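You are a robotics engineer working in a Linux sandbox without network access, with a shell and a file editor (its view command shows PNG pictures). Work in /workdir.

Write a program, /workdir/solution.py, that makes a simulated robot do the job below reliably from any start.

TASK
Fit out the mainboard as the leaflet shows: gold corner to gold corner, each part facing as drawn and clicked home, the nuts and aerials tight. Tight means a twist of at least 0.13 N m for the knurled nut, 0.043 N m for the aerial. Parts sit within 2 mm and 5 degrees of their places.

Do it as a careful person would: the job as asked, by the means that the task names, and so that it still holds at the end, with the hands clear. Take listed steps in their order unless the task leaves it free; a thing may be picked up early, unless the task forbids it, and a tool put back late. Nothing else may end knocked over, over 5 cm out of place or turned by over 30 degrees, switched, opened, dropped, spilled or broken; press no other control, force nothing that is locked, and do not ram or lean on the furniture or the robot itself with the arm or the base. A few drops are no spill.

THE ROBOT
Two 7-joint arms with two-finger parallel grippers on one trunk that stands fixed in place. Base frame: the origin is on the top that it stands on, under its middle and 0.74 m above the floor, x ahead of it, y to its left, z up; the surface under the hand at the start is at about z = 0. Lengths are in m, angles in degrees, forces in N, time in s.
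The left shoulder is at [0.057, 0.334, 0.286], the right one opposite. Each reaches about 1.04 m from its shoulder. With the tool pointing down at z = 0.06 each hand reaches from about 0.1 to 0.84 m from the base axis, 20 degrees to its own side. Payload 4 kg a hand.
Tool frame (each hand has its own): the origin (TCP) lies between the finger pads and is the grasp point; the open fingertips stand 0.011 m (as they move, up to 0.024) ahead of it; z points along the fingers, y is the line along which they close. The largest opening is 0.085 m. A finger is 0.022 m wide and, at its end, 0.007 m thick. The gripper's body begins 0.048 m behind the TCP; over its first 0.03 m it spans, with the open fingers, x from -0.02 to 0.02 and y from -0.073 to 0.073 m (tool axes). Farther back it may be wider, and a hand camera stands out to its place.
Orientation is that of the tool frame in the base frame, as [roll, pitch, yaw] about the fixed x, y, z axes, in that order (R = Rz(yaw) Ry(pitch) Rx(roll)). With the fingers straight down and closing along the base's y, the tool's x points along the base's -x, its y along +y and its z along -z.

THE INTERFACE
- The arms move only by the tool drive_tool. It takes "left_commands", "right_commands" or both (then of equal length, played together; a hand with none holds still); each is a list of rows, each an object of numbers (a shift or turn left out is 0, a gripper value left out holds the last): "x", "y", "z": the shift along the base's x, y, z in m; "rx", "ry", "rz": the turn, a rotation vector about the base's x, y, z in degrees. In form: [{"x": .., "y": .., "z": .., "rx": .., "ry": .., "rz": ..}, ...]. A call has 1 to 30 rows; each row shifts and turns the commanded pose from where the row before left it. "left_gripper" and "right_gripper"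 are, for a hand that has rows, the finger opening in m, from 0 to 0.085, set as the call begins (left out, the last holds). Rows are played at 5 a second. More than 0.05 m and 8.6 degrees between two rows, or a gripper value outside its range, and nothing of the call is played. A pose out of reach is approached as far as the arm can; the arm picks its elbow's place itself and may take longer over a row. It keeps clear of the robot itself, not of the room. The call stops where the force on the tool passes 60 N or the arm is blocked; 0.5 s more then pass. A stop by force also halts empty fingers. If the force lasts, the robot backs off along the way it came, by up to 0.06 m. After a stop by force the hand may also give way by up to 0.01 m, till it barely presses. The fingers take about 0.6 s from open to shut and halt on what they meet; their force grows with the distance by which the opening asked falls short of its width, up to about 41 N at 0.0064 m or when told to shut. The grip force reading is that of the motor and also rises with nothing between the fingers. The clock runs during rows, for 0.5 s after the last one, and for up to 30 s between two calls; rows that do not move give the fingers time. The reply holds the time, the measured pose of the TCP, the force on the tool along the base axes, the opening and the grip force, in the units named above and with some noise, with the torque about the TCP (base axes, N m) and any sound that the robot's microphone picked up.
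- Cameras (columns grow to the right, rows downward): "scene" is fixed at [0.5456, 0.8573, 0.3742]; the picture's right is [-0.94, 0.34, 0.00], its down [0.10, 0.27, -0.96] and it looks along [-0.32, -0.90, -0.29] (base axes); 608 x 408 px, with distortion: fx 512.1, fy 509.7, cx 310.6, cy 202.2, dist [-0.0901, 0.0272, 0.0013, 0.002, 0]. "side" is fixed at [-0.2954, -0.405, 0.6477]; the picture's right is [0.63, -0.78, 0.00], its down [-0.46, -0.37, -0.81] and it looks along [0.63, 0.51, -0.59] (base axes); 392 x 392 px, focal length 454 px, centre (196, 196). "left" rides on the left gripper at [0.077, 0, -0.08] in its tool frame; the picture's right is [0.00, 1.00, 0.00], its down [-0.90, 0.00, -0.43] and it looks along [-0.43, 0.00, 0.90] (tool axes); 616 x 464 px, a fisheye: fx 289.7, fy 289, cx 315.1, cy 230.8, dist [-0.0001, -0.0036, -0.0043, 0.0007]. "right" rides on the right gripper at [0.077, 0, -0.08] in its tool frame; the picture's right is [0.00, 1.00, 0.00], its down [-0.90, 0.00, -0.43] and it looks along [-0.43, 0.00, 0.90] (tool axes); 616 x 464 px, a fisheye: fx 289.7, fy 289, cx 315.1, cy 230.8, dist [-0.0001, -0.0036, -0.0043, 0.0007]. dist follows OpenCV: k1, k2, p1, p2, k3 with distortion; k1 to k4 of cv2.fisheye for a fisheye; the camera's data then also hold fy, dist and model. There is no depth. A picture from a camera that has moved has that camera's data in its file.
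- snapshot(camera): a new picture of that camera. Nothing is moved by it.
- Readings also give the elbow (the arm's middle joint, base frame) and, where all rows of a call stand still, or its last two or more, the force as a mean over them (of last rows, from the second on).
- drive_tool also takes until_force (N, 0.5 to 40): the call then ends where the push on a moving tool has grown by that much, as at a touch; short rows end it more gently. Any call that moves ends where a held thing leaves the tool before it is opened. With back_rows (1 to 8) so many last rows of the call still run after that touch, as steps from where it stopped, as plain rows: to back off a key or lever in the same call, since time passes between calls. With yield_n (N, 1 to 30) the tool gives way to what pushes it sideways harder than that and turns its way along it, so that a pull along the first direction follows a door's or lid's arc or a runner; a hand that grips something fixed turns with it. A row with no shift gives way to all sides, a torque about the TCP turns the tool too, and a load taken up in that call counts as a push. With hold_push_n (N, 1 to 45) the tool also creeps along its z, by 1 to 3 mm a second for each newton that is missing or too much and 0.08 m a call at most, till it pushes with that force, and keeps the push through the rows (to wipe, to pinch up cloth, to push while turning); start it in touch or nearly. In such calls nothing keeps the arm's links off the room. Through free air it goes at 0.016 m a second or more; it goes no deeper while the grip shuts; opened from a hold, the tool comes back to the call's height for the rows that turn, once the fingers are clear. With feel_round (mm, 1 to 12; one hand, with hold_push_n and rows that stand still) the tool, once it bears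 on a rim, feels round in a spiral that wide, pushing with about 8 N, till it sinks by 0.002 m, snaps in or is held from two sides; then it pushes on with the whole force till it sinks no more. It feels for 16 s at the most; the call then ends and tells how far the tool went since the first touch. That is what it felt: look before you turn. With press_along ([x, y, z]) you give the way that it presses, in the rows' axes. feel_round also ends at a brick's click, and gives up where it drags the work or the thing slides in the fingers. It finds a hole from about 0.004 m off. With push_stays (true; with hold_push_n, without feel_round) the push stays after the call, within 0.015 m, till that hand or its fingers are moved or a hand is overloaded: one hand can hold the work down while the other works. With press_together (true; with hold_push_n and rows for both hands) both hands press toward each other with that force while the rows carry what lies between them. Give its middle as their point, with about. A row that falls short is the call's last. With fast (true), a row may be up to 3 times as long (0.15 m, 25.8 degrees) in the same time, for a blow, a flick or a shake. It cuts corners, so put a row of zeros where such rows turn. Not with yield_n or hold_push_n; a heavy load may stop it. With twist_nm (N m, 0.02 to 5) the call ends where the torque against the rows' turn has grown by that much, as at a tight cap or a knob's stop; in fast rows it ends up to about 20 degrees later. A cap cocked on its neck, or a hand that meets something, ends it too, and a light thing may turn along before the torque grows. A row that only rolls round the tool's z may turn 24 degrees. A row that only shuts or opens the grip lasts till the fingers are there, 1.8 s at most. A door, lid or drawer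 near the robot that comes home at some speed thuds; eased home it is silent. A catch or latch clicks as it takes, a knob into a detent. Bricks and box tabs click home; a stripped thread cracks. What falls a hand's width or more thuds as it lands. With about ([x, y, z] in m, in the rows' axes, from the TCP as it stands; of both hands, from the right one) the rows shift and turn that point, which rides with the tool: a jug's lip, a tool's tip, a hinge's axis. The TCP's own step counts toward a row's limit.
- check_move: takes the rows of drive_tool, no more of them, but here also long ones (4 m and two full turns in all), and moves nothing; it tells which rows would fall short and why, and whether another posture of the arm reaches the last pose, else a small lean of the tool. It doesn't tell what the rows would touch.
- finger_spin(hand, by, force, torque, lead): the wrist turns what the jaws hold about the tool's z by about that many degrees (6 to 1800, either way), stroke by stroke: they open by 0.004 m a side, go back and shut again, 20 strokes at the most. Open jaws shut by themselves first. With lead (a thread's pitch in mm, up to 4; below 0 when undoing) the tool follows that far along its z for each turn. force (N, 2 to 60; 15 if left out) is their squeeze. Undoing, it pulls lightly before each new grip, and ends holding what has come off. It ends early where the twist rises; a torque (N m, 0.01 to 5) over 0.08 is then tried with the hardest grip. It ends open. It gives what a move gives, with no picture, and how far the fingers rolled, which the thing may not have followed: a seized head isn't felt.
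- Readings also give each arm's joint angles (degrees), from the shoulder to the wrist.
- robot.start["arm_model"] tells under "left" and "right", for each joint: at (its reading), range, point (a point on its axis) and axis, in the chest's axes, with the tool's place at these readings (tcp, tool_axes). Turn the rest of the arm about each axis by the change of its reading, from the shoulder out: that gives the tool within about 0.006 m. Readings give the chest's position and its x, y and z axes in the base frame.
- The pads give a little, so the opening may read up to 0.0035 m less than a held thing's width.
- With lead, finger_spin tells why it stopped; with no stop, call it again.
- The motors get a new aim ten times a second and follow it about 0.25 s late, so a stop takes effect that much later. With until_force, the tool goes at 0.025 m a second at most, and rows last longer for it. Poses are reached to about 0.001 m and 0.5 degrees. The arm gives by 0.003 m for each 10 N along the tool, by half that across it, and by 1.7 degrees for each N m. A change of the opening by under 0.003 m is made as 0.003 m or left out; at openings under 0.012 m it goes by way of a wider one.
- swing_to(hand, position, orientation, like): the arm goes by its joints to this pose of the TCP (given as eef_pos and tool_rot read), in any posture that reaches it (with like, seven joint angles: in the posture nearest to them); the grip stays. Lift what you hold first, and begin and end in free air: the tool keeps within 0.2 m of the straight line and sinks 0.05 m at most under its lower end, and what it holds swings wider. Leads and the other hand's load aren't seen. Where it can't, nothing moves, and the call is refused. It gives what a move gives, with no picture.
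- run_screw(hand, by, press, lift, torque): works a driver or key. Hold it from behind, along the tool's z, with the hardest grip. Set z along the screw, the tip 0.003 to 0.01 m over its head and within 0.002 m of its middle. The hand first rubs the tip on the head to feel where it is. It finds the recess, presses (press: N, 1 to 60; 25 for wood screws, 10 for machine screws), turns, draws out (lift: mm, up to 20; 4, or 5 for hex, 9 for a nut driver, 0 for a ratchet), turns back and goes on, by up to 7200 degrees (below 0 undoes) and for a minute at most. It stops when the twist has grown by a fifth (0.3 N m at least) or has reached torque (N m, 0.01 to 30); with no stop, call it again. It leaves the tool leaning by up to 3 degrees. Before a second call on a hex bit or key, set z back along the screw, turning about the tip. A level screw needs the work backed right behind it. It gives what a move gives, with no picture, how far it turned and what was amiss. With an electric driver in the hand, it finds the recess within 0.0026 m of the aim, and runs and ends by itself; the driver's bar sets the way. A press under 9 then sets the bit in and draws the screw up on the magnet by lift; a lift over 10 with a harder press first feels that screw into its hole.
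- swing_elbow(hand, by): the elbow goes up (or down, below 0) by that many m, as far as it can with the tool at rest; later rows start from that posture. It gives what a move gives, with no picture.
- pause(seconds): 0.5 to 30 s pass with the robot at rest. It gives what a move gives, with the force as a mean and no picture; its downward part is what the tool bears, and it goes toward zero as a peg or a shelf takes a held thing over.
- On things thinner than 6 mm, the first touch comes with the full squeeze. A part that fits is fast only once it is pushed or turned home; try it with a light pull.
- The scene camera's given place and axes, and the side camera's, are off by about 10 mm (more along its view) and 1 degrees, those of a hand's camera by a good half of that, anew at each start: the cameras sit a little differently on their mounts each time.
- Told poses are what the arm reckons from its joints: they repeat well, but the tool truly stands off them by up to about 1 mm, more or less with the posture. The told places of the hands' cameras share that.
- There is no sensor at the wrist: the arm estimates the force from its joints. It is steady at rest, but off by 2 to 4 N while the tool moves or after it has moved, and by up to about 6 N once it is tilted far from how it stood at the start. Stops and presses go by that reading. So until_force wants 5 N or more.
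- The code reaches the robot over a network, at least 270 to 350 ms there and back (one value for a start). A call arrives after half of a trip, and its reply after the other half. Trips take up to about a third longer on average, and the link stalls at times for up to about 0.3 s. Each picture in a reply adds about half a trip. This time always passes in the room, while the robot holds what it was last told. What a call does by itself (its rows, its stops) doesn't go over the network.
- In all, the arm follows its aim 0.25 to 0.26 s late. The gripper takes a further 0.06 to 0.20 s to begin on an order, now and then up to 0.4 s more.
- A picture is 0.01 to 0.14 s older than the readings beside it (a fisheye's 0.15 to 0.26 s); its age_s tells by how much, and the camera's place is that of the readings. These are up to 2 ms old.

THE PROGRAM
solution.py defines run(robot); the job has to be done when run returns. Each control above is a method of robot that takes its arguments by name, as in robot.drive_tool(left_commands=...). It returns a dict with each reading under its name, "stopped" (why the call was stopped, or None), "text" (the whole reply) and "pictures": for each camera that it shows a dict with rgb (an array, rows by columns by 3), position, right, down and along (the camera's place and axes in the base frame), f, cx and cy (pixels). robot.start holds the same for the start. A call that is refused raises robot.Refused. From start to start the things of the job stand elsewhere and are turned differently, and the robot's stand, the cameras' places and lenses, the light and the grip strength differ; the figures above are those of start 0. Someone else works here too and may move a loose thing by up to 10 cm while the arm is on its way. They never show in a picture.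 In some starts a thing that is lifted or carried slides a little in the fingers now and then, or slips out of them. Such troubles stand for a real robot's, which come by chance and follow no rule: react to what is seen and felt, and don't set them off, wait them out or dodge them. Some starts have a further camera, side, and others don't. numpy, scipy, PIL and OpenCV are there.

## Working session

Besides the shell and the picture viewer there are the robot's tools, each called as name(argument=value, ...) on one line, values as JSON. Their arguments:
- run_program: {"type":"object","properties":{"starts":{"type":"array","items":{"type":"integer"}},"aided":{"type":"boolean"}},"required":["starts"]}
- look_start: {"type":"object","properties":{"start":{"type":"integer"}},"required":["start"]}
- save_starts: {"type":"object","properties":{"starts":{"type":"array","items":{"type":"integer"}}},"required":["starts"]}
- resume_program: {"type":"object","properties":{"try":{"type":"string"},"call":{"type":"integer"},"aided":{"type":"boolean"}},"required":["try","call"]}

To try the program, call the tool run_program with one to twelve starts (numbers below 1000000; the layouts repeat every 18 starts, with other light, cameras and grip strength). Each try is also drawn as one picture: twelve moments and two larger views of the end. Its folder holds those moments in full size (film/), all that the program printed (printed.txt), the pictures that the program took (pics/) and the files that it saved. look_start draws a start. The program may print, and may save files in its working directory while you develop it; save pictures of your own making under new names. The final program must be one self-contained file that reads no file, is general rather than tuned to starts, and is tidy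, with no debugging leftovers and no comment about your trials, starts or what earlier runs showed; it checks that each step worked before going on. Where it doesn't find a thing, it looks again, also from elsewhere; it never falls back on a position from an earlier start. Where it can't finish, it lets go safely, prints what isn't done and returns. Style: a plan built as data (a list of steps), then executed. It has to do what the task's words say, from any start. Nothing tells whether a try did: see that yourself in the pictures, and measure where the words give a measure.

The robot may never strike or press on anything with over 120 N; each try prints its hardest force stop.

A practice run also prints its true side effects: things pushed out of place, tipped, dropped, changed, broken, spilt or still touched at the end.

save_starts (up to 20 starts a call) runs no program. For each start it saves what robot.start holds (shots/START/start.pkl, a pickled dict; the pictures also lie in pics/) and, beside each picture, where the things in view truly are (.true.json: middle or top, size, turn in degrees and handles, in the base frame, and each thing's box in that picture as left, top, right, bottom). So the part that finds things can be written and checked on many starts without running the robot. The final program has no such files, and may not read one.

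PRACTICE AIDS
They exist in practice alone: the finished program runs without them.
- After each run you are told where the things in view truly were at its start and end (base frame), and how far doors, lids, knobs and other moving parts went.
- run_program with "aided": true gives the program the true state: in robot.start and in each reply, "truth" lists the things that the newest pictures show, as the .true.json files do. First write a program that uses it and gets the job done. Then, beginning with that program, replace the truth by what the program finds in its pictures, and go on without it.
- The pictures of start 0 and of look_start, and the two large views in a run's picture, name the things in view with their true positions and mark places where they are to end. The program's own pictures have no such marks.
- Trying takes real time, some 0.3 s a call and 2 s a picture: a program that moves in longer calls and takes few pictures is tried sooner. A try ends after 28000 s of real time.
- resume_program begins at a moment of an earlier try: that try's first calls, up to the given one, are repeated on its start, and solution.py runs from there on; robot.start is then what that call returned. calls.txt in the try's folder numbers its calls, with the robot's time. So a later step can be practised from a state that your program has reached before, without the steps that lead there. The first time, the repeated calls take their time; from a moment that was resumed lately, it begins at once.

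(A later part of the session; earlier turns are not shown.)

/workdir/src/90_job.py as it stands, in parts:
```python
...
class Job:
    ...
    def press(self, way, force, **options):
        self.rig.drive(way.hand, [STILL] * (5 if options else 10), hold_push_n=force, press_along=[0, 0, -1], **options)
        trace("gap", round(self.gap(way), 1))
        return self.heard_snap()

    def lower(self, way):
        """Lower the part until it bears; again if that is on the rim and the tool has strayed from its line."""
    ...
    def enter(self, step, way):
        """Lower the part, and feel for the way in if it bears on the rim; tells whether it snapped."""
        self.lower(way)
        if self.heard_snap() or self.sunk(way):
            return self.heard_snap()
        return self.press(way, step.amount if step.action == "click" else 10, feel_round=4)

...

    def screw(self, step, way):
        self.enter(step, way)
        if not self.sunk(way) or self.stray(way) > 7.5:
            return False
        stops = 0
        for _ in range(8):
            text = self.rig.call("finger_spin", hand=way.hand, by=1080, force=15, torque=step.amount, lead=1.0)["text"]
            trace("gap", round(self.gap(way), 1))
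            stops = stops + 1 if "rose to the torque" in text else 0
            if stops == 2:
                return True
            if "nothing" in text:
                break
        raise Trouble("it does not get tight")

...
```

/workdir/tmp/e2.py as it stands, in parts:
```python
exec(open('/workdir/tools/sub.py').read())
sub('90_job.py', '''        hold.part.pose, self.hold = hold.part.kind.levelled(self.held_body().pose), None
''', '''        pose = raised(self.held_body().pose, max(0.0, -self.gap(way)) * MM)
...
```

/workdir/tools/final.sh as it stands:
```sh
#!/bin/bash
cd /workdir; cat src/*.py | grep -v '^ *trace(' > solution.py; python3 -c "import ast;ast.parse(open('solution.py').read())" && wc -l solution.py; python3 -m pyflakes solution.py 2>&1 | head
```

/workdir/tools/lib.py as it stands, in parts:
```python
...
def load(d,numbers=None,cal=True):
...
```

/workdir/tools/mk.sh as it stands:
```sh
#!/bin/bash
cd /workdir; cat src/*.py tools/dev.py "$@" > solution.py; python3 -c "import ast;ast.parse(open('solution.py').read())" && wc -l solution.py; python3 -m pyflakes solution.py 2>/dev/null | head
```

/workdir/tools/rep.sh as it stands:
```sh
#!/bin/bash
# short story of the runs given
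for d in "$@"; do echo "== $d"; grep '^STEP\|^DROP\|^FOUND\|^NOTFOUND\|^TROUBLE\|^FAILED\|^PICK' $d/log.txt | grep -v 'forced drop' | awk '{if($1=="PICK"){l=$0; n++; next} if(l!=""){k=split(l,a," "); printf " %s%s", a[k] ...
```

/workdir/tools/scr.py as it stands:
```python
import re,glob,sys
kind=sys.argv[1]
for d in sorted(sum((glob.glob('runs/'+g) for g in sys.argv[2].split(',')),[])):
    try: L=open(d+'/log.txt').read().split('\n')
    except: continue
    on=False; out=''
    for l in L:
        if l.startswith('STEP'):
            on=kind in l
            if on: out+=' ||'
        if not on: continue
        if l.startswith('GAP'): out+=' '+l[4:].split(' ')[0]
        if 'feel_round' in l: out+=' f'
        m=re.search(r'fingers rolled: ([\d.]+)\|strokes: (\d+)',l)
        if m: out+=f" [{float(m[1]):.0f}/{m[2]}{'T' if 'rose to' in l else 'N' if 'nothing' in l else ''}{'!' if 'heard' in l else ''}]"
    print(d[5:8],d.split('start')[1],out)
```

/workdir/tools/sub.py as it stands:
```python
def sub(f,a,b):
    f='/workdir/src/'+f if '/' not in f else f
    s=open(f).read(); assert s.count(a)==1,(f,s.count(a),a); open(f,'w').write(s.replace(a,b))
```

```bash
cd /workdir && python3 tools/scr.py 'aerial' '050_*' | cut -c1-300; python3 tools/scr.py 'knurled nut' '050_*' | cut -c1-300; grep -n -B7 -A8 "^    2708 drive l n5 {'hold_push_n': 10" runs/050_start232/log.txt | cut -c1-260;  grep -n -B6 -A4 "^    892 drive l n5 {'hold_push_n': 10" runs/049_start227/log.txt runs/049_start226/log.txt -h | cut -c1-260
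```

```text
050 227  || 0.9 [810/6] -0.2 [245/4T] -1.2 [2/2T] -1.3 || 0.8 [990/6] -0.2 [71/3T] -0.1 [2/2T] -0.1
050 229  || 0.8 [1000/6] -1.6 [69/3T] -1.8 [2/2T] -2.0 || 1.4 [830/6] 0.8 [235/4T] 1.3 [2/2T] 1.3
050 230  || 1.0 [810/6] -0.4 [245/4T] -1.1 [2/2T] -1.2 || 1.5 [830/6] 0.2 [219/4T] 0.4 [2/2T] 0.3
050 231  || 2.8 [850/6] 1.9 [219/4T] 2.0 [2/2T] 1.9 || 8.3 2.6 [850/6] 1.6 [220/4T] 1.0 [1/2T] 0.9
050 232  || 6.4 f 0.5 [990/6] 0.4 [71/3T] -0.2 [2/2T] -0.3 || 6.1 4.9 f 0.1 [820/6] -0.1 [245/4T] 0.1 [2/2T] 0.0
050 233  || 1.5 [840/6] 0.6 [219/4T] 1.2 [2/2T] 1.3 || 5.4 f 0.5 [1000/6] -1.2 [69/3T] -1.2 [2/2T] -1.3
050 227  || 9.2 f -0.7 8.7 8.8 f 3.7 [960/6] 1.0 [900/6] -2.4 [502/5T] -5.4 [2/2T] -5.7 || 4.0 [1010/6] 0.7 [900/6] -0.2 [270/4T] -1.0 [17/2T] -0.7
050 229  || 5.4 [970/6] 4.5 [900/6] 3.3 [296/4T] 3.0 [2/2T] 3.1 || 4.9 [940/6] 2.7 [900/6] 1.5 [332/5T] 0.5 [1/2T] 0.3
050 230  || 4.9 [970/6] 3.4 [900/6] 1.5 [336/4T] 1.0 [1/2T] 0.7 || 4.6 [920/6] 2.6 [890/6] 0.2 [574/8T] -0.0 [1/2T] -0.0
050 231  || 4.6 [900/6] 4.2 [900/6] 3.9 [373/5T] 3.0 [2/2T] 2.9 || 11.9 7.0 [960/6] 6.7 [900/6] 5.7 [296/4T] 5.2 [1/2T] 5.1
050 232  || 4.2 [820/6] 4.0 [890/6] 2.5 [450/5T] 2.2 [0/2T] 2.2 || 4.5 [820/6] 5.9 [900/6] 5.9 [450/5T] 6.1 [1/2T] 6.1
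050 233  || 5.4 [1000/6] 5.0 [499/8] 4.1 [662/6T] 3.7 [10/2T] 3.5 || 5.7 [980/6] 5.4 [900/6] 4.7 [296/4T] 4.6 [0/2T] 4.4
1078-    2683 drive l n2  p[375.4 152.  118.1] q[ -3  30 -44 118  31  43  91] Fz1.9 w12.0 
1079-    2685 drive l n2  p[375.  151.6 119.4] q[ -2  30 -44 118  31  44  90] Fz1.2 w12.0 
1080-    2687 drive l n13 {'until_force': 6} p[374.5 151.2 112.5] q[ -2  31 -44 118  32  43  90] Fz3.1 w12.0 stopped in row 6 (left hand): UF
1081-GAP 6.1 (0.7)
1082-    2688 drive l n3  p[375.3 151.4 117.6] q[ -2  30 -44 118  32  43  90] Fz-0.1 w12.0 
1083-    2690 drive l n12 {'until_force': 6} p[375.2 152.1 111.3] q[ -2  30 -43 119  33  42  89] Fz0.7 w12.0 stopped in row 5 (left hand): UF
1084-GAP 4.9 (0.5)
1085:    2708 drive l n5 {'hold_push_n': 10, 'press_along': [0, 0, -1], 'feel_round': 4} p[376.9 152.5 106.5] q[ -1  32 -43 118  33  42  89] Fz9.0 w11.7 the left tool went since the first touch: [0.0003, 0.0, -0.0004]
1086-GAP 0.1
1087-    2767 finge l n0 {'by': 1080, 'force': 15, 'torque': 0.06, 'lead': 1.0} p[376.5 152.  106.3] q[-15  46 -69 118  54  56 169] Fz1.1 w18.3 fingers rolled: 820.0|strokes: 6
1088-GAP -0.1
1089-    2803 finge l n0 {'by': 1080, 'force': 15, 'torque': 0.06, 'lead': 1.0} p[376.3 151.6 106.5] q[ 11  27 -25 118  18  38  33] Fz0.8 w18.3 fingers rolled: 245.0|strokes: 4|stopped: the twist at the wrist rose to the torque asked for
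1090-GAP 0.1
1091-    2814 finge l n0 {'by': 1080, 'force': 15, 'torque': 0.06, 'lead': 1.0} p[376.3 151.8 106.4] q[ 10  27 -26 118  19  38  35] Fz1.9 w18.3 fingers rolled: 2.0|strokes: 2|stopped: the twist at the wrist rose to the torque asked for
1092-GAP 0.0
1093-    2816 drive l n1 {'left_gripper': 0.022} p[376.3 151.8 106.3] q[ 10  27 -26 118  19  38  35] Fz1.8 w22.5 
345-BOARD v58 s0.60 [-0.06  0.21  0.09  0.01 -0.01 -0.01]
346-    879 drive l n2  p[288.1 132.7  92. ] q[ 61  23  26 130 -18  32  28] Fz-2.0 w19.6 
347-    880 drive l n2  p[289.2 132.9  92.4] q[ 60  23  25 130 -18  32  28] Fz-2.0 w19.6 
348-    882 drive l n2  p[289.1 132.9  92.2] q[ 61  23  26 130 -18  32  28] Fz-2.9 w19.6 
349-    883 drive l n13 {'until_force': 6} p[288.8 133.   87. ] q[ 60  23  25 131 -19  30  29] Fz-1.0 w19.6 stopped in row 5 (left hand): UF
350-GAP 7.9 (0.1)
351:    892 drive l n5 {'hold_push_n': 10, 'press_along': [0, 0, -1], 'feel_round': 4} p[288.2 133.4  82.4] q[ 58  23  22 132 -20  27  30] Fz-3.1 w19.6 the left tool went since the first touch: [-0.0003, 0.0004, -0.0001]|stopped in row 5 (left hand): it sank a
352-GAP 3.3
353-    954 finge l n0 {'by': 1080, 'force': 15, 'torque': 0.18, 'lead': 1.0} p[288.9 133.5  80.6] q[ -6  46 -70 129  59  51 166] Fz-1.6 w29.7 fingers rolled: 940.0|strokes: 6
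354-GAP 1.5
355-    1024 finge l n0 {'by': 1080, 'force': 15, 'torque': 0.18, 'lead': 1.0} p[288.6 132.8  79.1] q[ -6  48 -72 129  62  53 162] Fz-1.2 w29.7 fingers rolled: 900.0|strokes: 6
```

```bash
cd /workdir && cat > tmp/e3.py <<'EOF'
exec(open('/workdir/tools/sub.py').read())
sub('90_job.py', '''    def screw(self, step, way):
        self.enter(step, way)
''', '''    def screw(self, step, way):
        """Turn the part only once it has been felt on to its stud, and till it has twice been found tight."""
        self.lower(way)
        self.press(way, 10, feel_round=4)
''')
EOF
python3 tmp/e3.py; cat > tmp/two.py <<'EOF'
import sys,glob,json,cv2,numpy as np
def crops(d,pt,yaw,axis,first):
    out={}
    for f in sorted(glob.glob(d+'/pics/*.json'),key=lambda f:int(f.split('/')[-1].split('_')[0])):
        n=int(f.split('/')[-1].split('_')[0])
        if n<first: continue
        j=json.load(open(f)); 
        if j.get('model')!='fisheye' and len(j.get('dist',[]))!=4: continue
        v=np.array(pt)-j['position']; c=np.array([v@j['right'],v@j['down'],v@j['along']]); r=np.linalg.norm(c)
        th=np.arccos(c[2]/r); 
        if th>0.62: continue
        u=c[:2]/np.linalg.norm(c[:2])*th*j['f']+[j['cx'],j['cy']]
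        if u[1]>290: continue
        nrm=np.array([np.cos(np.radians(yaw+axis)),np.sin(np.radians(yaw+axis)),0]); s=-(v@nrm)/r
        sc=abs(s)/r; k=s>0
        if sc>out.get(k,(0,))[0]: out[k]=(sc,f,u,r)
    ims=[]
    for k in (True,False):
        if k not in out: ims.append(np.zeros((300,300,3),np.uint8)); continue
        sc,f,u,r=out[k]; im=cv2.imread(f[:-4]+'png'); h=int(0.04/r*290)
        im=cv2.resize(cv2.getRectSubPix(im,(2*h,2*h),tuple(map(float,u))),(300,300),interpolation=cv2.INTER_CUBIC)
        cv2.putText(im,('+' if k else '-')+f.split('/')[1][4:]+' '+f.split('/')[-1][:-5],(3,14),0,0.45,(0,0,255),1); ims.append(im)
    return ims
def last(d,frac): return int(max(int(f.split('/')[-1].split('_')[0]) for f in glob.glob(d+'/pics/*.json'))*frac)
A=crops('runs/050_start233',[0.292,0.032,0.044],-89,0,last('runs/050_start233',.32))+crops('runs/052_start246',[0.306,-0.175,0.044],-93,0,last('runs/052_start246',.78))
B=crops('runs/050_start233',[0.309,0.358,0.03],-90,90,1)+crops('runs/052_start246',[0.309,0.158,0.03],-90,90,1)
cv2.imwrite('tmp/a.png',np.vstack([np.hstack(A),np.hstack(B)]))
EOF
python3 tmp/two.py
```

```text
(no output)
```

View /workdir/tmp/a.png

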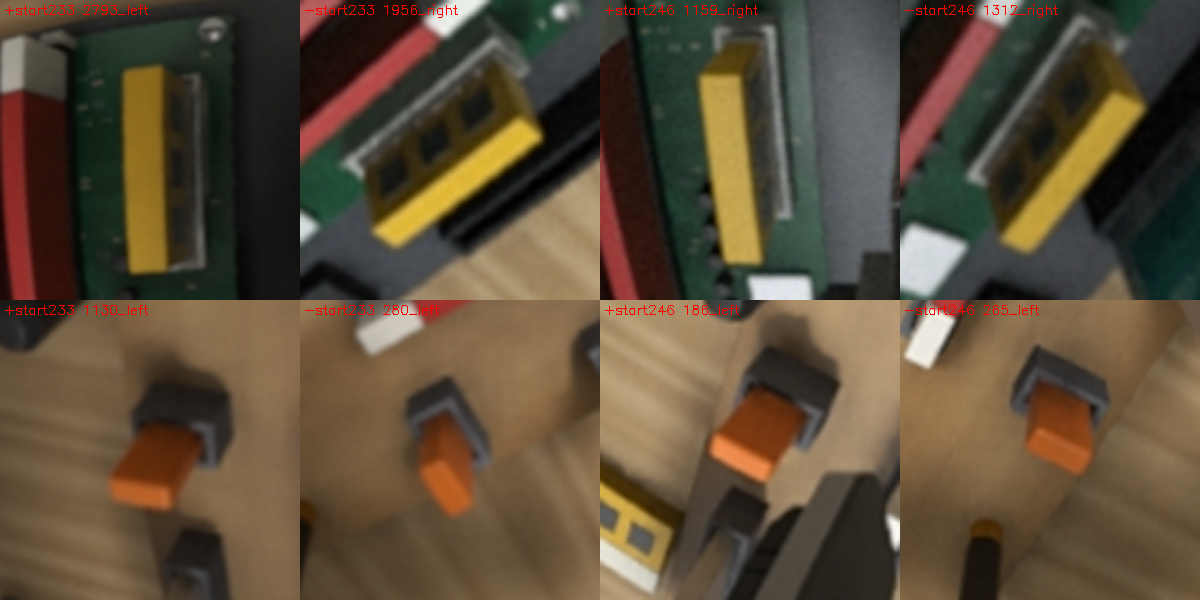

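```bash
cd /workdir && bash tools/mk.sh && python3 -c "import solution"
```

```text
2320 solution.py
```

run_program(starts=[247,248,249,250,251,252])

```text
start 247: the program ran to its end; ended at 2314 s after 897 calls; force stops 0; side effects: none; picture: runs/054_start247/film.png
truly, at the start (base frame, m): mainboard test stand middle [0.324, 0.04, 0.021], turned -87.0 degrees; processor middle [0.469, -0.034, 0.021], turned -91.0 degrees; heat sink middle [0.134, -0.133, 0.019], turned -12.0 degrees; memory module middle [0.293, 0.224, 0.023], turned -90.0 degrees; memory module middle [0.293, 0.266, 0.023], turned -90.0 degrees; graphics card middle [0.462, 0.073, 0.04], turned -90.0 degrees; power module middle [0.152, 0.147, 0.005], turned -130.0 degrees; solid-state drive middle [0.273, 0.31, 0.056], turned -90.0 degrees; boot stick middle [0.359, 0.308, 0.027], turned -90.0 degrees; small fan middle [0.133, 0.033, 0.008], turned -121.0 degrees; knurled nut middle [0.292, -0.254, 0.01], turned -8.0 degrees; aerial middle [0.443, 0.27, 0.041], turned -90.0 degrees; knurled nut middle [0.488, -0.221, 0.01], turned -81.0 degrees; aerial middle [0.418, 0.314, 0.041], turned -90.0 degrees; mainboard leaflet middle [0.621, 0.103, 0.133], turned -90.0 degrees; timer knob middle [0.298, 0.427, 0.007], turned -90.0 degrees
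truly, at the end (base frame, m): mainboard test stand middle [0.322, 0.04, 0.021], turned -87.0 degrees; processor middle [0.334, 0.103, 0.025], turned -87.0 degrees; heat sink middle [0.334, 0.103, 0.047], turned -86.0 degrees; memory module middle [0.334, 0.041, 0.037], turned -87.0 degrees; memory module middle [0.336, 0.016, 0.037], turned -87.0 degrees; graphics card middle [0.24, 0.088, 0.054], turned -86.0 degrees; power module middle [0.361, -0.021, 0.039], turned -86.0 degrees; solid-state drive middle [0.369, -0.067, 0.06], turned -86.0 degrees; boot stick middle [0.274, -0.073, 0.043], turned -86.0 degrees; small fan middle [0.334, 0.103, 0.067], turned -177.0 degrees; knurled nut middle [0.392, 0.107, 0.047], turned 63.0 degrees; aerial middle [0.377, 0.158, 0.069], turned -87.0 degrees; knurled nut middle [0.277, 0.1, 0.047], turned -170.0 degrees; aerial middle [0.303, 0.153, 0.069], turned -20.0 degrees; transformer middle [0.363, 0.587, 0.019], turned -90.0 degrees; air filter middle [0.298, 0.54, 0.01], turned -90.0 degrees
knurled nut: it is no longer where it was
All parts are fitted.

start 248: the program ran to its end; ended at 2318 s after 887 calls; force stops 0; side effects: none; picture: runs/054_start248/film.png
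truly, at the start (base frame, m): mainboard test stand middle [0.319, -0.058, 0.021], turned -89.0 degrees; processor middle [0.468, -0.131, 0.021], turned -90.0 degrees; heat sink middle [0.288, -0.258, 0.019], turned -94.0 degrees; memory module middle [0.293, 0.124, 0.023], turned -90.0 degrees; memory module middle [0.293, 0.166, 0.023], turned -90.0 degrees; graphics card middle [0.462, -0.027, 0.04], turned -90.0 degrees; power module middle [0.535, 0.251, 0.005], turned -21.0 degrees; solid-state drive middle [0.273, 0.21, 0.056], turned -90.0 degrees; boot stick middle [0.359, 0.208, 0.027], turned -90.0 degrees; small fan middle [0.402, -0.358, 0.008], turned -61.0 degrees; knurled nut middle [0.157, -0.265, 0.01], turned -172.0 degrees; aerial middle [0.443, 0.17, 0.041], turned -90.0 degrees; knurled nut middle [0.181, -0.208, 0.01], turned 9.0 degrees; aerial middle [0.418, 0.214, 0.041], turned -90.0 degrees; mainboard leaflet middle [0.617, -0.078, 0.133], turned -89.0 degrees; torn diaphragm middle [0.328, -0.408, 0.007], turned -90.0 degrees
truly, at the end (base frame, m): mainboard test stand middle [0.318, -0.058, 0.021], turned -88.0 degrees; processor middle [0.332, 0.005, 0.025], turned -88.0 degrees; heat sink middle [0.333, 0.005, 0.047], turned -88.0 degrees; memory module middle [0.33, -0.057, 0.037], turned -88.0 degrees; memory module middle [0.331, -0.082, 0.037], turned -88.0 degrees; graphics card middle [0.238, -0.007, 0.054], turned -88.0 degrees; power module middle [0.355, -0.119, 0.039], turned -88.0 degrees; solid-state drive middle [0.362, -0.166, 0.06], turned -88.0 degrees; boot stick middle [0.267, -0.169, 0.043], turned -89.0 degrees; small fan middle [0.333, 0.005, 0.067], turned -88.0 degrees; knurled nut middle [0.39, 0.007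, 0.047], turned 125.0 degrees; aerial middle [0.376, 0.058, 0.069], turned -158.0 degrees; knurled nut middle [0.274, 0.003, 0.047], turned -148.0 degrees; aerial middle [0.302, 0.056, 0.069], turned -156.0 degrees; transformer middle [0.363, 0.487, 0.019], turned -90.0 degrees; relay middle [0.298, 0.497, 0.01], turned -90.0 degrees
All parts are fitted.

start 249: the program ran to its end; ended at 2732 s after 1067 calls; force stops 0; side effects: none; picture: runs/054_start249/film.png
truly, at the start (base frame, m): mainboard test stand middle [0.249, 0.038, 0.021], turned 5.0 degrees; processor middle [0.468, -0.031, 0.021], turned -90.0 degrees; heat sink middle [0.111, -0.166, 0.019], turned -55.0 degrees; memory module middle [0.293, 0.224, 0.023], turned -90.0 degrees; memory module middle [0.293, 0.266, 0.023], turned -90.0 degrees; graphics card middle [0.462, 0.073, 0.04], turned -90.0 degrees; power module middle [0.566, 0.32, 0.005], turned -96.0 degrees; solid-state drive middle [0.273, 0.31, 0.056], turned -90.0 degrees; boot stick middle [0.359, 0.308, 0.027], turned -90.0 degrees; small fan middle [0.453, -0.204, 0.008], turned 136.0 degrees; knurled nut middle [0.364, -0.106, 0.01], turned 58.0 degrees; aerial middle [0.443, 0.27, 0.041], turned -90.0 degrees; knurled nut middle [0.244, -0.113, 0.01], turned -159.0 degrees; aerial middle [0.418, 0.314, 0.041], turned -90.0 degrees; display module middle [0.426, 0.48, 0.007], turned -90.0 degrees; mainboard leaflet middle [0.615, 0.025, 0.133], turned -93.0 degrees
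truly, at the end (base frame, m): mainboard test stand middle [0.249, 0.039, 0.021], turned 5.0 degrees; processor middle [0.186, 0.049, 0.025], turned 5.0 degrees; heat sink middle [0.186, 0.05, 0.047], turned -175.0 degrees; memory module middle [0.248, 0.051, 0.037], turned 5.0 degrees; memory module middle [0.273, 0.053, 0.037], turned 5.0 degrees; graphics card middle [0.203, -0.044, 0.054], turned 5.0 degrees; power module middle [0.309, 0.079, 0.039], turned 5.0 degrees; solid-state drive middle [0.355, 0.088, 0.06], turned 5.0 degrees; boot stick middle [0.363, -0.007, 0.043], turned 5.0 degrees; small fan middle [0.186, 0.05, 0.067], turned 5.0 degrees; knurled nut middle [0.191, -0.008, 0.047], turned 12.0 degrees; aerial middle [0.13, 0.091, 0.069], turned -88.0 degrees; knurled nut middle [0.181, 0.107, 0.047], turned -115.0 degrees; aerial middle [0.136, 0.017, 0.069], turned 147.0 degrees; transformer middle [0.363, 0.587, 0.019], turned -90.0 degrees; air filter middle [0.298, 0.54, 0.01], turned -90.0 degrees
fan: stopped in row 7 (right hand): the held thing left the tool
drive: stopped in row 17 (left hand): the held thing left the tool
All parts are fitted.

start 250: the program ran to its end; ended at 2779 s after 1142 calls; force stops 0; side effects: none; picture: runs/054_start250/film.png
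truly, at the start (base frame, m): mainboard test stand middle [0.318, 0.039, 0.021], turned -91.0 degrees; processor middle [0.468, -0.031, 0.021], turned -90.0 degrees; heat sink middle [0.202, -0.166, 0.019], turned -113.0 degrees; memory module middle [0.293, 0.224, 0.023], turned -90.0 degrees; memory module middle [0.293, 0.266, 0.023], turned -90.0 degrees; graphics card middle [0.462, 0.073, 0.04], turned -90.0 degrees; power module middle [0.567, 0.365, 0.005], turned -176.0 degrees; solid-state drive middle [0.273, 0.31, 0.056], turned -90.0 degrees; boot stick middle [0.359, 0.308, 0.027], turned -90.0 degrees; small fan middle [0.389, -0.197, 0.008], turned 161.0 degrees; knurled nut middle [0.159, -0.083, 0.01], turned -170.0 degrees; aerial middle [0.443, 0.27, 0.041], turned -90.0 degrees; knurled nut middle [0.151, -0.254, 0.01], turned 180.0 degrees; aerial middle [0.418, 0.314, 0.041], turned -90.0 degrees; mainboard leaflet middle [0.607, -0.009, 0.133], turned -90.0 degrees; display module middle [0.426, 0.48, 0.007], turned -90.0 degrees
truly, at the end (base frame, m): mainboard test stand middle [0.317, 0.039, 0.021], turned -90.0 degrees; heat sink middle [0.333, 0.101, 0.047], turned -91.0 degrees; memory module middle [0.329, 0.039, 0.037], turned -90.0 degrees; memory module middle [0.329, 0.014, 0.037], turned -90.0 degrees; graphics card middle [0.239, 0.093, 0.054], turned -90.0 degrees; power module middle [0.352, -0.024, 0.039], turned -90.0 degrees; solid-state drive middle [0.357, -0.071, 0.06], turned -90.0 degrees; boot stick middle [0.262, -0.07, 0.043], turned -90.0 degrees; small fan middle [0.333, 0.101, 0.067], turned 90.0 degrees; knurled nut middle [0.276, 0.102, 0.047], turned -68.0 degrees; aerial middle [0.38, 0.153, 0.069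], turned -123.0 degrees; knurled nut middle [0.392, 0.101, 0.047], turned 44.0 degrees; aerial middle [0.306, 0.153, 0.069], turned -130.0 degrees; transformer middle [0.363, 0.587, 0.019], turned -90.0 degrees; air filter middle [0.298, 0.54, 0.01], turned -90.0 degrees; relay middle [0.298, 0.597, 0.01], turned -90.0 degrees
knurled nut: stopped in row 22 (left hand): the held thing left the tool
knurled nut: stopped in row 4 (left hand): the held thing left the tool
memory module: stopped in row 22 (left hand): the held thing left the tool
boot stick: stopped in row 29 (left hand): the held thing left the tool
All parts are fitted.

start 251: the program ran to its end; ended at 2613 s after 1062 calls; force stops 0; side effects: none; picture: runs/054_start251/film.png
truly, at the start (base frame, m): mainboard test stand middle [0.26, 0.095, 0.021], turned -89.0 degrees; processor middle [0.418, 0.019, 0.021], turned -90.0 degrees; heat sink middle [0.21, -0.15, 0.019], turned -79.0 degrees; memory module middle [0.243, 0.274, 0.023], turned -90.0 degrees; memory module middle [0.243, 0.316, 0.023], turned -90.0 degrees; graphics card middle [0.412, 0.123, 0.04], turned -90.0 degrees; power module middle [0.4, 0.449, 0.005], turned -109.0 degrees; solid-state drive middle [0.223, 0.36, 0.056], turned -90.0 degrees; boot stick middle [0.309, 0.358, 0.027], turned -90.0 degrees; small fan middle [0.41, -0.104, 0.008], turned 83.0 degrees; knurled nut middle [0.32, -0.137, 0.01], turned 130.0 degrees; aerial middle [0.393, 0.32, 0.041], turned -90.0 degrees; knurled nut middle [0.13, 0.082, 0.01], turned 39.0 degrees; aerial middle [0.368, 0.364, 0.041], turned -90.0 degrees; display module middle [0.376, 0.53, 0.007], turned -90.0 degrees; small pump middle [0.313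, 0.535, 0.018], turned -90.0 degrees
truly, at the end (base frame, m): mainboard test stand middle [0.259, 0.095, 0.021], turned -88.0 degrees; processor middle [0.273, 0.157, 0.025], turned -88.0 degrees; heat sink middle [0.273, 0.158, 0.047], turned 92.0 degrees; memory module middle [0.271, 0.095, 0.037], turned -88.0 degrees; memory module middle [0.272, 0.071, 0.037], turned -89.0 degrees; graphics card middle [0.179, 0.146, 0.054], turned -89.0 degrees; power module middle [0.296, 0.033, 0.039], turned -88.0 degrees; solid-state drive middle [0.302, -0.014, 0.06], turned -88.0 degrees; boot stick middle [0.207, -0.016, 0.043], turned -89.0 degrees; small fan middle [0.273, 0.158, 0.067], turned 92.0 degrees; knurled nut middle [0.215, 0.156, 0.047], turned -135.0 degrees; aerial middle [0.244, 0.209, 0.069], turned 95.0 degrees; knurled nut middle [0.331, 0.159, 0.047], turned -2.0 degrees; aerial middle [0.318, 0.211, 0.069], turned -135.0 degrees; small pump middle [0.313, 0.535, 0.018], turned -90.0 degrees; transformer middle [0.313, 0.637, 0.019], turned -90.0 degrees
knurled nut: stopped in row 30 (right hand): the held thing left the tool
knurled nut: stopped in row 18 (left hand): the held thing left the tool
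knurled nut: stopped in row 6 (right hand): the held thing left the tool
All parts are fitted.

start 252: the program ran to its end; ended at 2383 s after 945 calls; force stops 0; side effects: none; picture: runs/054_start252/film.png
truly, at the start (base frame, m): mainboard test stand middle [0.195, 0.044, 0.021], turned -91.0 degrees; processor middle [0.468, 0.019, 0.021], turned -90.0 degrees; heat sink middle [0.372, -0.003, 0.019], turned 158.0 degrees; memory module middle [0.293, 0.274, 0.023], turned -90.0 degrees; memory module middle [0.293, 0.316, 0.023], turned -90.0 degrees; graphics card middle [0.462, 0.123, 0.04], turned -90.0 degrees; power module middle [0.383, 0.178, 0.005], turned 85.0 degrees; solid-state drive middle [0.273, 0.36, 0.056], turned -90.0 degrees; boot stick middle [0.359, 0.358, 0.027], turned -90.0 degrees; small fan middle [0.459, -0.171, 0.008], turned 109.0 degrees; knurled nut middle [0.04, -0.084, 0.01], turned 131.0 degrees; aerial middle [0.443, 0.32, 0.041], turned -90.0 degrees; knurled nut middle [0.221, -0.162, 0.01], turned 42.0 degrees; aerial middle [0.418, 0.364, 0.041], turned -90.0 degrees; mainboard leaflet middle [0.614, 0.097, 0.133], turned -91.0 degrees; torn diaphragm middle [0.328, -0.258, 0.007], turned -90.0 degrees
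truly, at the end (base frame, m): mainboard test stand middle [0.195, 0.045, 0.021], turned -91.0 degrees; processor middle [0.212, 0.106, 0.025], turned -91.0 degrees; heat sink middle [0.212, 0.107, 0.047], turned -91.0 degrees; memory module middle [0.207, 0.045, 0.037], turned -91.0 degrees; memory module middle [0.206, 0.02, 0.037], turned -91.0 degrees; graphics card middle [0.117, 0.1, 0.054], turned -91.0 degrees; power module middle [0.228, -0.019, 0.039], turned -91.0 degrees; solid-state drive middle [0.232, -0.066, 0.06], turned -91.0 degrees; boot stick middle [0.138, -0.064, 0.043], turned -90.0 degrees; small fan middle [0.212, 0.107, 0.067], turned 88.0 degrees; knurled nut middle [0.27, 0.105, 0.047], turned -48.0 degrees; aerial middle [0.259, 0.158, 0.069], turned -94.0 degrees; knurled nut middle [0.154, 0.108, 0.047], turned 30.0 degrees; aerial middle [0.185, 0.159, 0.069], turned 127.0 degrees; air valve middle [0.298, 0.535, 0.018], turned -90.0 degrees; air filter middle [0.298, 0.59, 0.01], turned -90.0 degrees
knurled nut: it cannot be taken there with this grip
All parts are fitted.
```

```bash
cd /workdir; python3 tools/scr.py 'aerial' '054_*' | cut -c1-300; python3 tools/scr.py 'knurled nut' '054_*' | cut -c1-300; grep -h "hold_push_n': 10, 'press_along': \[0, 0, -1\], 'feel_round'" runs/054_*/log.txt | sed 's/.* Fz/Fz/; s/the [a-z]* tool went since the first touch://; s/stopped in row . ([a-z]* hand): it sank.*/OK/' | tr '\n' ';'; echo; tools/rep.sh runs/054_* | grep -v ': fit$\|: pass$\|^$' | cut -c1-300
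```

```text
054 247  || 1.7 f 1.6 [820/6] -0.2 [235/4T] -0.5 [2/2T] -0.7 || 1.4 f 0.9 [830/6] -1.0 [219/4T] -2.1 [2/2T] -2.2
054 248  || 1.3 f 1.3 [900/6] 1.0 [144/3T] 0.1 [0/2T] -0.0 || 0.6 f 0.4 [890/6] -0.2 [144/3T] 0.1 [2/2T] -0.1
054 249  || 2.5 f 2.5 [850/6] -0.3 [219/4T] -1.2 [2/2T] -1.4 || 7.2 f 1.5 [1000/6] -0.2 [71/3T] -0.6 [2/2T] -0.7
054 250  || 7.9 f 2.2 [900/6] 0.2 [143/3T] -0.6 [1/2T] -0.9 || 1.8 f 1.5 [880/6] -0.1 [193/4T] -1.0 [2/2T] -1.1
054 251  || 2.0 f 2.0 [870/6] -0.7 [194/4T] -0.6 [1/2T] -0.7 || 2.0 f 2.0 [1000/6] 0.4 [70/3T] -0.1 [2/2T] -0.1
054 252  || 1.7 f 1.1 [830/6] -0.3 [219/4T] -0.6 [1/2T] -0.8 || 6.4 0.7 f 0.6 [1010/6] -2.0 [42/2T] -2.7 [3/2T] -2.7
054 247  || 5.0 f 4.5 [1000/6] 2.7 [900/6] 1.8 [285/4T] 0.9 [1/2T] 0.7 || 5.5 f 5.1 [950/6] 2.9 [890/6] 0.2 [336/4T] -1.1 [263/4T] 0.1
054 248  || 3.9 f 3.8 [910/6] 1.9 [900/6] -0.1 [363/5T] -0.6 [2/2T] -0.6 || 5.1 f 4.0 [860/6] 2.8 [900/6] 1.3 [400/5T] 0.9 [1/2T] 0.9
054 249  || 5.6 f 5.4 [900/6] 2.5 [900/6] 1.6 [373/5T] 0.7 [1/2T] 0.6 || 4.8 f 4.1 [970/6] 1.7 [890/6] 0.1 [296/4T] -0.7 [0/2T] -0.7
054 250  || 4.7 f 3.8 [810/6] 3.2 [900/6] 1.7 [450/5T] 0.8 [0/2T] 0.7 || 3.9 f 3.6 [940/6] 3.0 [900/6] 1.5 [321/4T] 1.8 [1/2T] 1.9
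054 251  || 4.0 f 3.1 [990/6] 2.0 [900/6] 0.4 [271/4T] 0.3 [0/2T] 0.2 || 4.9 f 4.8 [980/6] 2.5 [900/6] 0.2 [296/4T] -0.3 [0/2T] -0.2
054 252  || 5.3 f 5.0 [830/6] 2.9 [890/6] 2.2 [451/6T] 0.9 [2/2T] 0.8 || 4.4 f 4.3 [820/6] 2.5 [890/6] 1.0 [476/5T] 0.6 [0/2T] 0.4
Fz3.2 w19.6  [-0.0001, 0.0004, -0.0006]|OK;Fz2.5 w19.6  [-0.0002, 0.0003, -0.0004]|OK;Fz1.4 w12.0  [-0.0002, 0.0001, -0.0002]|OK;Fz8.1 w11.6  [-0.0002, 0.001, -0.0005];Fz3.5 w19.5  [-0.0002, 0.0, -0.0001]|OK;Fz6.2 w20.1  [0.0, -0.0002, -0.0011];Fz8.1 w12.1  [-0.0014, 0.0009, -0.0003];Fz6.2 w12.1  [-0.0002, 0.0014, -0.0004];Fz0.9 w19.6  [-0.0002, -0.0003, -0.0001]|OK;Fz6.5 w19.6  [-0.0001, 0.0, -0.0008];Fz-1.2 w12.1  [-0.0004, 0.0001, 0.0]|OK;Fz0.3 w12.1  [-0.0004, 0.0027, -0.0056]|OK;Fz4.9 w19.6  [0.0004, 0.0001, -0.001];Fz-0.6 w19.6  [-0.0005, 0.0003, -0.0002]|OK;Fz-1.3 w12.1  [0.0007, 0.001, -0.0057]|OK;Fz8.4 w11.7  [-0.0002, 0.0009, -0.0004];Fz8.9 w19.5  [-0.0006, -0.0005, -0.0011];Fz-1.5 w19.5  [-0.0003, 0.0, -0.0001]|OK;Fz-1.1 w12.0  [0.0002, 0.0002, 0.0]|OK;Fz-1.2 w11.5  [-0.0001, -0.0001, 0.0]|OK;Fz1.3 w20.0  [-0.0002, -0.0001, -0.0003]|OK;Fz2.8 w20.0  [-0.0002, 0.0, -0.0001]|OK;Fz5.5 w11.5  [-0.0004, -0.0001, -0.0006];Fz2.4 w12.0  [-0.0002, 0.0, 0.0]|OK;
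== runs/054_start247
knurled nut: pass !it is no longer where it was <[360.2 -231.9 8.6]> pass
== runs/054_start248
== runs/054_start249
fan: fit !stopped in row 7 (right hand): the <[437.6 -189.9 8.7]> fit
memory module: fit*3
drive: fit !stopped in row 17 (left hand): the <[301.2 175.9 17 ]> pass <[279.2 -160.8 50.8]> fit
== runs/054_start250
knurled nut: pass !stopped in row 22 (left hand): the <[196.2 -30.7 10.4]> pass
knurled nut: pass !stopped in row 4 (left hand): the  <[187.4 -252.6 9.2]> pass
memory module: fit !stopped in row 22 (left hand): the <[328.5 13.2 38.8]> fit
boot stick: fit !stopped in row 29 (left hand): the <[329.8 -154.9 3.8]> pass
== runs/054_start251
knurled nut: pass !stopped in row 30 (right hand): th <[165.3 -149.9 14 ]> fit !stopped in row 18 (left hand): the <[196.3 44.7 32.1]> fit !stopped in row 6 (right hand): the <[195 48 32.1]> fit
== runs/054_start252
knurled nut: pass !it cannot be taken there with this pass
aerial: fit*2
```

```bash
cd /workdir && n=$(grep -n "TROUBLE it cannot be taken" runs/054_start252/log.txt | cut -d: -f1); sed -n "$((n-34)),$((n+8))p" runs/054_start252/log.txt | cut -c1-150 | grep -v "drive . n2 \|look" | tail -32; grep -A12 "STEP Step(kind='memory" runs/054_start249/log.txt | cut -c1-140 | grep -v "drive . n2 \|look" | head -12
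```

```text
    1004 finge l n0 {'by': 1080, 'force': 15, 'torque': 0.18, 'lead': 1.0} p[155.1 107.6  75.1] q[ 27  29 -52 141  51  30  61] Fz0.3 w29.5 fingers rol
GAP 0.9
    1016 finge l n0 {'by': 1080, 'force': 15, 'torque': 0.18, 'lead': 1.0} p[154.8 107.6  75. ] q[ 27  30 -53 141  52  30  64] Fz0.5 w29.5 fingers rol
GAP 0.8
    1017 drive l n1 {'left_gripper': 0.03} p[154.8 107.6  75. ] q[ 27  30 -53 141  52  30  64] Fz0.5 w29.5 
    1019 drive l n5  p[154.5 108.3 125. ] q[ 12  24 -69 136  37  40  79] Fz0.7 w29.5 
BOARD v57 s0.62 [-0.52 -0.31 -0.3   0.05 -0.03 -0.09]
FIT home [ 0.21 -0.01  0.84 -0.43  0.68  0.  ] knurled nut v57 s0.47 at [154.3 107.4  47.7]
    1022 drive l n3  p[154.2 108.  209.8] q[-15  18 -97 127  22  57  94] Fz0.7 w29.5 
    1028 swing l n0  p[155.5  46.9 209.7] q[ 37   9 -38 119   7  54  11] Fz1.2 w29.5 
    1029 drive l n1 {'left_gripper': 0.085} p[155.3  46.9 209.6] q[ 37   9 -38 119   7  54  11] Fz1.2 w84.8 
    1031 drive l n3  p[154.   46.9 173.8] q[ 40  13 -37 123  10  48   7] Fz0.5 w84.8 
    1040 swing l n0  p[168.1 114.2 210.1] q[ 36  -1 -27 128  -1  53 -92] Fz1.3 w84.8 
    1042 drive l n3  p[167.5 113.9 173.4] q[ 31   5 -34 131   4  45 -98] Fz2.4 w84.8 
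FIT home [-0.02 -0.34  0.31 -0.14  0.83  0.02] knurled nut v57 s0.45 at [154.7 107.7  47.2]
STEP Step(kind='knurled nut', seat=(-62, 74, 33), action='screw', amount=0.18)
PICK knurled nut 11.4 3.7 left 29 [ 0.04 -0.08  0.03] [-0.18  0.19 -0.97] pass
    1050 drive l n5  p[168.1 114.7 329.6] q[ 27 -10 -29 110  -5  79 -85] Fz-0.3 w84.8 
    1053 swing l n0  p[ 35.4 -78.7 330.4] q[ 73  24 -21  76  -2  92 -46] Fz1.9 w84.8 
    1054 drive l n1 {'left_gripper': 0.029} p[ 35.5 -78.7 330.2] q[ 73  24 -21  76  -2  92 -46] Fz1.9 w28.8 
    1057 drive l n7  p[ 45.3 -89.1  75.1] q[ 74  42 -18  98   3  54 -43] Fz3.6 w28.8 
FIT hover knurled nut v60 s0.45 at [ 40.1 -83.8   9.8]
    1062 drive l n3 {'until_force': 8} p[ 36.3 -79.1  28.2] q[ 75  46 -17 101   4  46 -44] Fz2.4 w28.8 
    1067 drive l n1 {'left_gripper': 0.0} p[ 35.9 -79.3  27.8] q[ 75  46 -17 102   4  45 -44] Fz1.5 w12.7 
    1070 drive l n6  p[ 36.2 -78.7  57.7] q[ 75  42 -18 101   3  49 -44] Fz-0.7 w12.7 
TROUBLE it cannot be taken there with this grip
CARRY 33 [0] [ 7.21 11.54  7.04  7.21  7.34  7.43  7.2   6.84  7.84]
    1078 drive l n30  p[359.    7.9  67.7] q[ 22  38 -40 120  68  31  99] Fz0.7 w12.7 
    1080 drive l n3  p[380.1  27.6  78.3] q[ 10  39 -47 120  66  31 121] Fz-0.9 w12.7 
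FIT held 0.48 [0.48 0.24 0.36 0.18 0.23 0.15 0.05] d[ 0.19  0.01 -0.41  0.    0.54  0.01] knurled nut v61 s0.48 at [375.4  31.9  60.2]
    1088 drive l n18 {'until_force': 5} p[379.6  27.8  27.9] q[ 17  44 -36 123  83  23 104] Fz0.9 w12.7 stopped in row 17 (left hand): UF
STEP Step(kind='memory module', seat=(0, 12, 20), action='click', amount=30)
PICK memory module 2.1 2.0 left 23 [0.29 0.22 0.05] [ 0. -0. -1.] fit
    1557 drive r n6  p[185.3  48.4 330.3] q[ 23  30 -78  87  30  87  84] Fz-0.3 w59.6 
    1564 swing r n0  p[ 300.1 -560.1  360.2] q[-16   2  30  95  -1  84   6] Fz0.3 w59.6 
    1572 swing l n0  p[293.6 223.4 329.9] q[ 37  -7  11 109   2  78 153] Fz0.3 w85.1 
    1574 drive l n1 {'left_gripper': 0.023200000000000002} p[293.7 223.5 329.8] q[ 37  -7  11 109   2  78 153] Fz0.4 w23.5 
    1577 drive l n7  p[292.8 224.5  95.9] q[ 29  17   7 138  -5  26 161] Fz0.0 w23.5 
FIT hover memory module v75 s0.62 at [293.4 224.2  22.3]
--
STEP Step(kind='memory module', seat=(25, 12, 20), action='click', amount=30)
PICK memory module 14.7 7.8 right 23 [0.32 0.27 0.05] [-0.45  0.   -0.89] fit
    1628 drive l n7  p[248.   49.9 329.9] q[80  4 25 98 -1 78 31] Fz-0.6 w16.7 
```

```bash
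cd /workdir && cat src/20_kin.py
```

```text
# ---------------------------------------------------------------- arm kinematics

# Points of the wrist, the camera and the fingers' links (tool frame), and how far each must keep from an arm's column.
BULGES = np.array([(0, 0, -0.1), (0, 0, -0.2), (0.077, 0, -0.08), (0, 0.05, -0.06), (0, -0.05, -0.06)])
BERTHS = np.array([0.129, 0.149, 0.078, 0.086, 0.086])


class Chain:
    """One arm's joints, to choose postures with the elbow high and no joint near its stop."""

    def __init__(self, start, hand):
        model = start["arm_model"][hand]
        chest = pose_of(start["chest position"], np.array(start["chest axes"]).T)
        self.side = 1 if hand == "left" else -1
        self.zero = np.radians(model["at"])
        self.limits = np.radians(model["range"])
        self.points = apply(chest, model["point"])
        self.axes = unit(np.array(model["axis"]) @ chest[:3, :3].T)
        self.tool = chest @ pose_of(model["tcp"], Rotation.from_matrix(np.array(model["tool_axes"]).T).as_matrix())
        self.cross = np.array([np.cross(np.eye(3), axis) for axis in self.axes])

    def forward(self, q):
        """Tool rotations and positions, joint points and joint axes for rows of joint angles."""
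        rotation, offset = np.tile(np.eye(3), (len(q), 1, 1)), np.zeros((len(q), 3))
        points, axes = [], []
        for k, cross in enumerate(self.cross):
            points.append(rotation @ self.points[k] + offset)
            axes.append(rotation @ self.axes[k])
            angle = (q[:, k] - self.zero[k])[:, None, None]
            rotation = rotation @ (np.eye(3) + np.sin(angle) * cross + (1 - np.cos(angle)) * (cross @ cross))
            offset = points[k] - rotation @ self.points[k]
        return (rotation @ self.tool[:3, :3], rotation @ self.tool[:3, 3] + offset,
                np.stack(points, 1), np.stack(axes, 1))

    def solve(self, targets, seeds, rounds=25):
        """Joint angles that reach the target (or each its own target) from the seeds, and which got there."""
        q = np.array(seeds, float)
        freedom = np.array([1, 1, 0.15, 1, 1, 1, 1])
        for _ in range(rounds):
            rotation, position, points, axes = self.forward(q)
            spin = Rotation.from_matrix(targets[..., :3, :3] @ rotation.transpose(0, 2, 1)).as_rotvec()
            error = np.c_[targets[..., :3, 3] - position, 0.3 * spin]
            miss = np.linalg.norm(error, axis=1)
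            if miss.max() < 3e-4:
                break
            jac = np.concatenate([np.cross(axes, position[:, None] - points), 0.3 * axes], 2) * freedom[:, None]
            gram = jac.transpose(0, 2, 1) @ jac + 2e-4 * np.eye(6)
            step = (jac @ np.linalg.solve(gram, error[..., None]))[..., 0] * freedom
            q += step / np.maximum(1, np.abs(step).max(1, keepdims=True) / 0.6)
        return q, miss < 1e-3

    def strain(self, q):
        """How awkward postures are; infinite where they are not to be used."""
        margin = np.degrees(np.minimum(q - self.limits[:, 0], self.limits[:, 1] - q))
        rotation, tool, points, _ = self.forward(q)
        elbow, bulges = points[:, 3], BULGES @ rotation.transpose(0, 2, 1) + tool[:, None]
        columns = [self.points[1, :2] * [1, side] for side in (1, -1)]
        room = np.min([np.linalg.norm(bulges[..., :2] - column, axis=2) - BERTHS for column in columns], (0, 2))
        cost = (np.clip(1 - margin / [22, 22, 22, 22, 22, 22, 70], 0, None) ** 2).sum(1) * 3
        cost += np.clip(0.58 - elbow[:, 2], 0, None) * 4 + np.clip(0.22 - self.side * elbow[:, 1], 0, None) * 8
        cost += np.clip(1 - np.abs(np.degrees(q[:, 5])) / 20, 0, None) + 0.5 * (q[:, 5] < 0)
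        cost += np.clip(1 - np.degrees(q[:, 3]) / 35, 0, None) * 3 + np.clip(-3 * self.side * tool[:, 1], 0, None)
        cost += np.clip(1 - room / 0.035, 0, None) * 4
        return np.where((margin.min(1) > 3) & (elbow[:, 2] > 0.27) & (room > -0.005), cost, np.inf)

    def postures(self, poses):
        """For each tool pose the easiest posture and its strain."""
        poses = np.array(poses).reshape(-1, 4, 4)
        reach = poses[:, :3, 3] - 0.25 * poses[:, :3, 2] - self.points[1]
        swivels = np.radians([40, 15, -15, -40])
        seeds = np.array([[-0.7 * swivel, 0.6, swivel, 1.7, -0.5 * swivel, 1.0, spin]
                          for swivel in swivels for spin in (-1.5, 1.5)])
        seeds = seeds + np.outer(np.arctan2(reach[:, 1], reach[:, 0]) * self.axes[0][2], np.eye(7)[0])[:, None]
        q, reached = self.solve(np.repeat(poses, seeds.shape[1], 0), seeds.reshape(-1, 7), 15)
        q = (q + np.pi) % (2 * np.pi) - np.pi
        strains = np.where(reached, self.strain(q), np.inf).reshape(len(poses), -1)
        return q.reshape(len(poses), -1, 7)[np.arange(len(poses)), strains.argmin(1)], strains.min(1)

    def follow(self, q, poses):
        """The posture after passing through the poses."""
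        for pose in poses:
            q = self.solve(pose, [q], 4)[0][0]
        return q
```

```bash
cd /workdir && bash tools/final.sh && python3 tools/lint.py 2>&1 | grep -v "\[\]"; awk 'length>120' solution.py | wc -l; grep -c 'trace\|open(' solution.py; python3 -c "import solution" && rm -rf src_055 && cp -r src src_055 && cp solution.py final_055.py && diff final_051.py solution.py; grep -n '#' solution.py | grep -v '# ----' | cut -c1-150
```

```text
2249 solution.py
python3.13: No module named pyflakes
unused globals {'run'}
unused method Job lay
unused method Job click
unused method Job screw
unused attrs set()
Meeting ['taker']
0
0
2159c2159,2161
<         self.enter(step, way)
---
>         """Turn the part only once it has been felt on to its stud, and till it has twice been found tight."""
>         self.lower(way)
>         self.press(way, 10, feel_round=4)
104:# Points of the wrist, the camera and the fingers' links (tool frame), and how far each must keep from an arm's column.
189:# A colour is one or two bands. A band runs between two chromas (red over green, green over blue;
190:# logarithms, with the table's wood at zero) and has a width, a range of lightness (a logarithm, the
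191:# wood again at zero) and a weight.
379:# The board's origin is under the middle of its stand. A part's origin is under its middle, and its
380:# axes are the board's once it is fitted.
422:# A nut that stands on either end mirrors the floor in its sides; this much of it still shows.
464:# The two wooden racks, each in the frame of a part that stands in it.
1844:# In the leaflet's order: the kind of part, its seat on the board (mm), and how it goes home, with what
1845:# force (N) or twist (N m).
1862:# Things that are easy to tell are looked for first; once known, they cannot be mistaken for the others.
```

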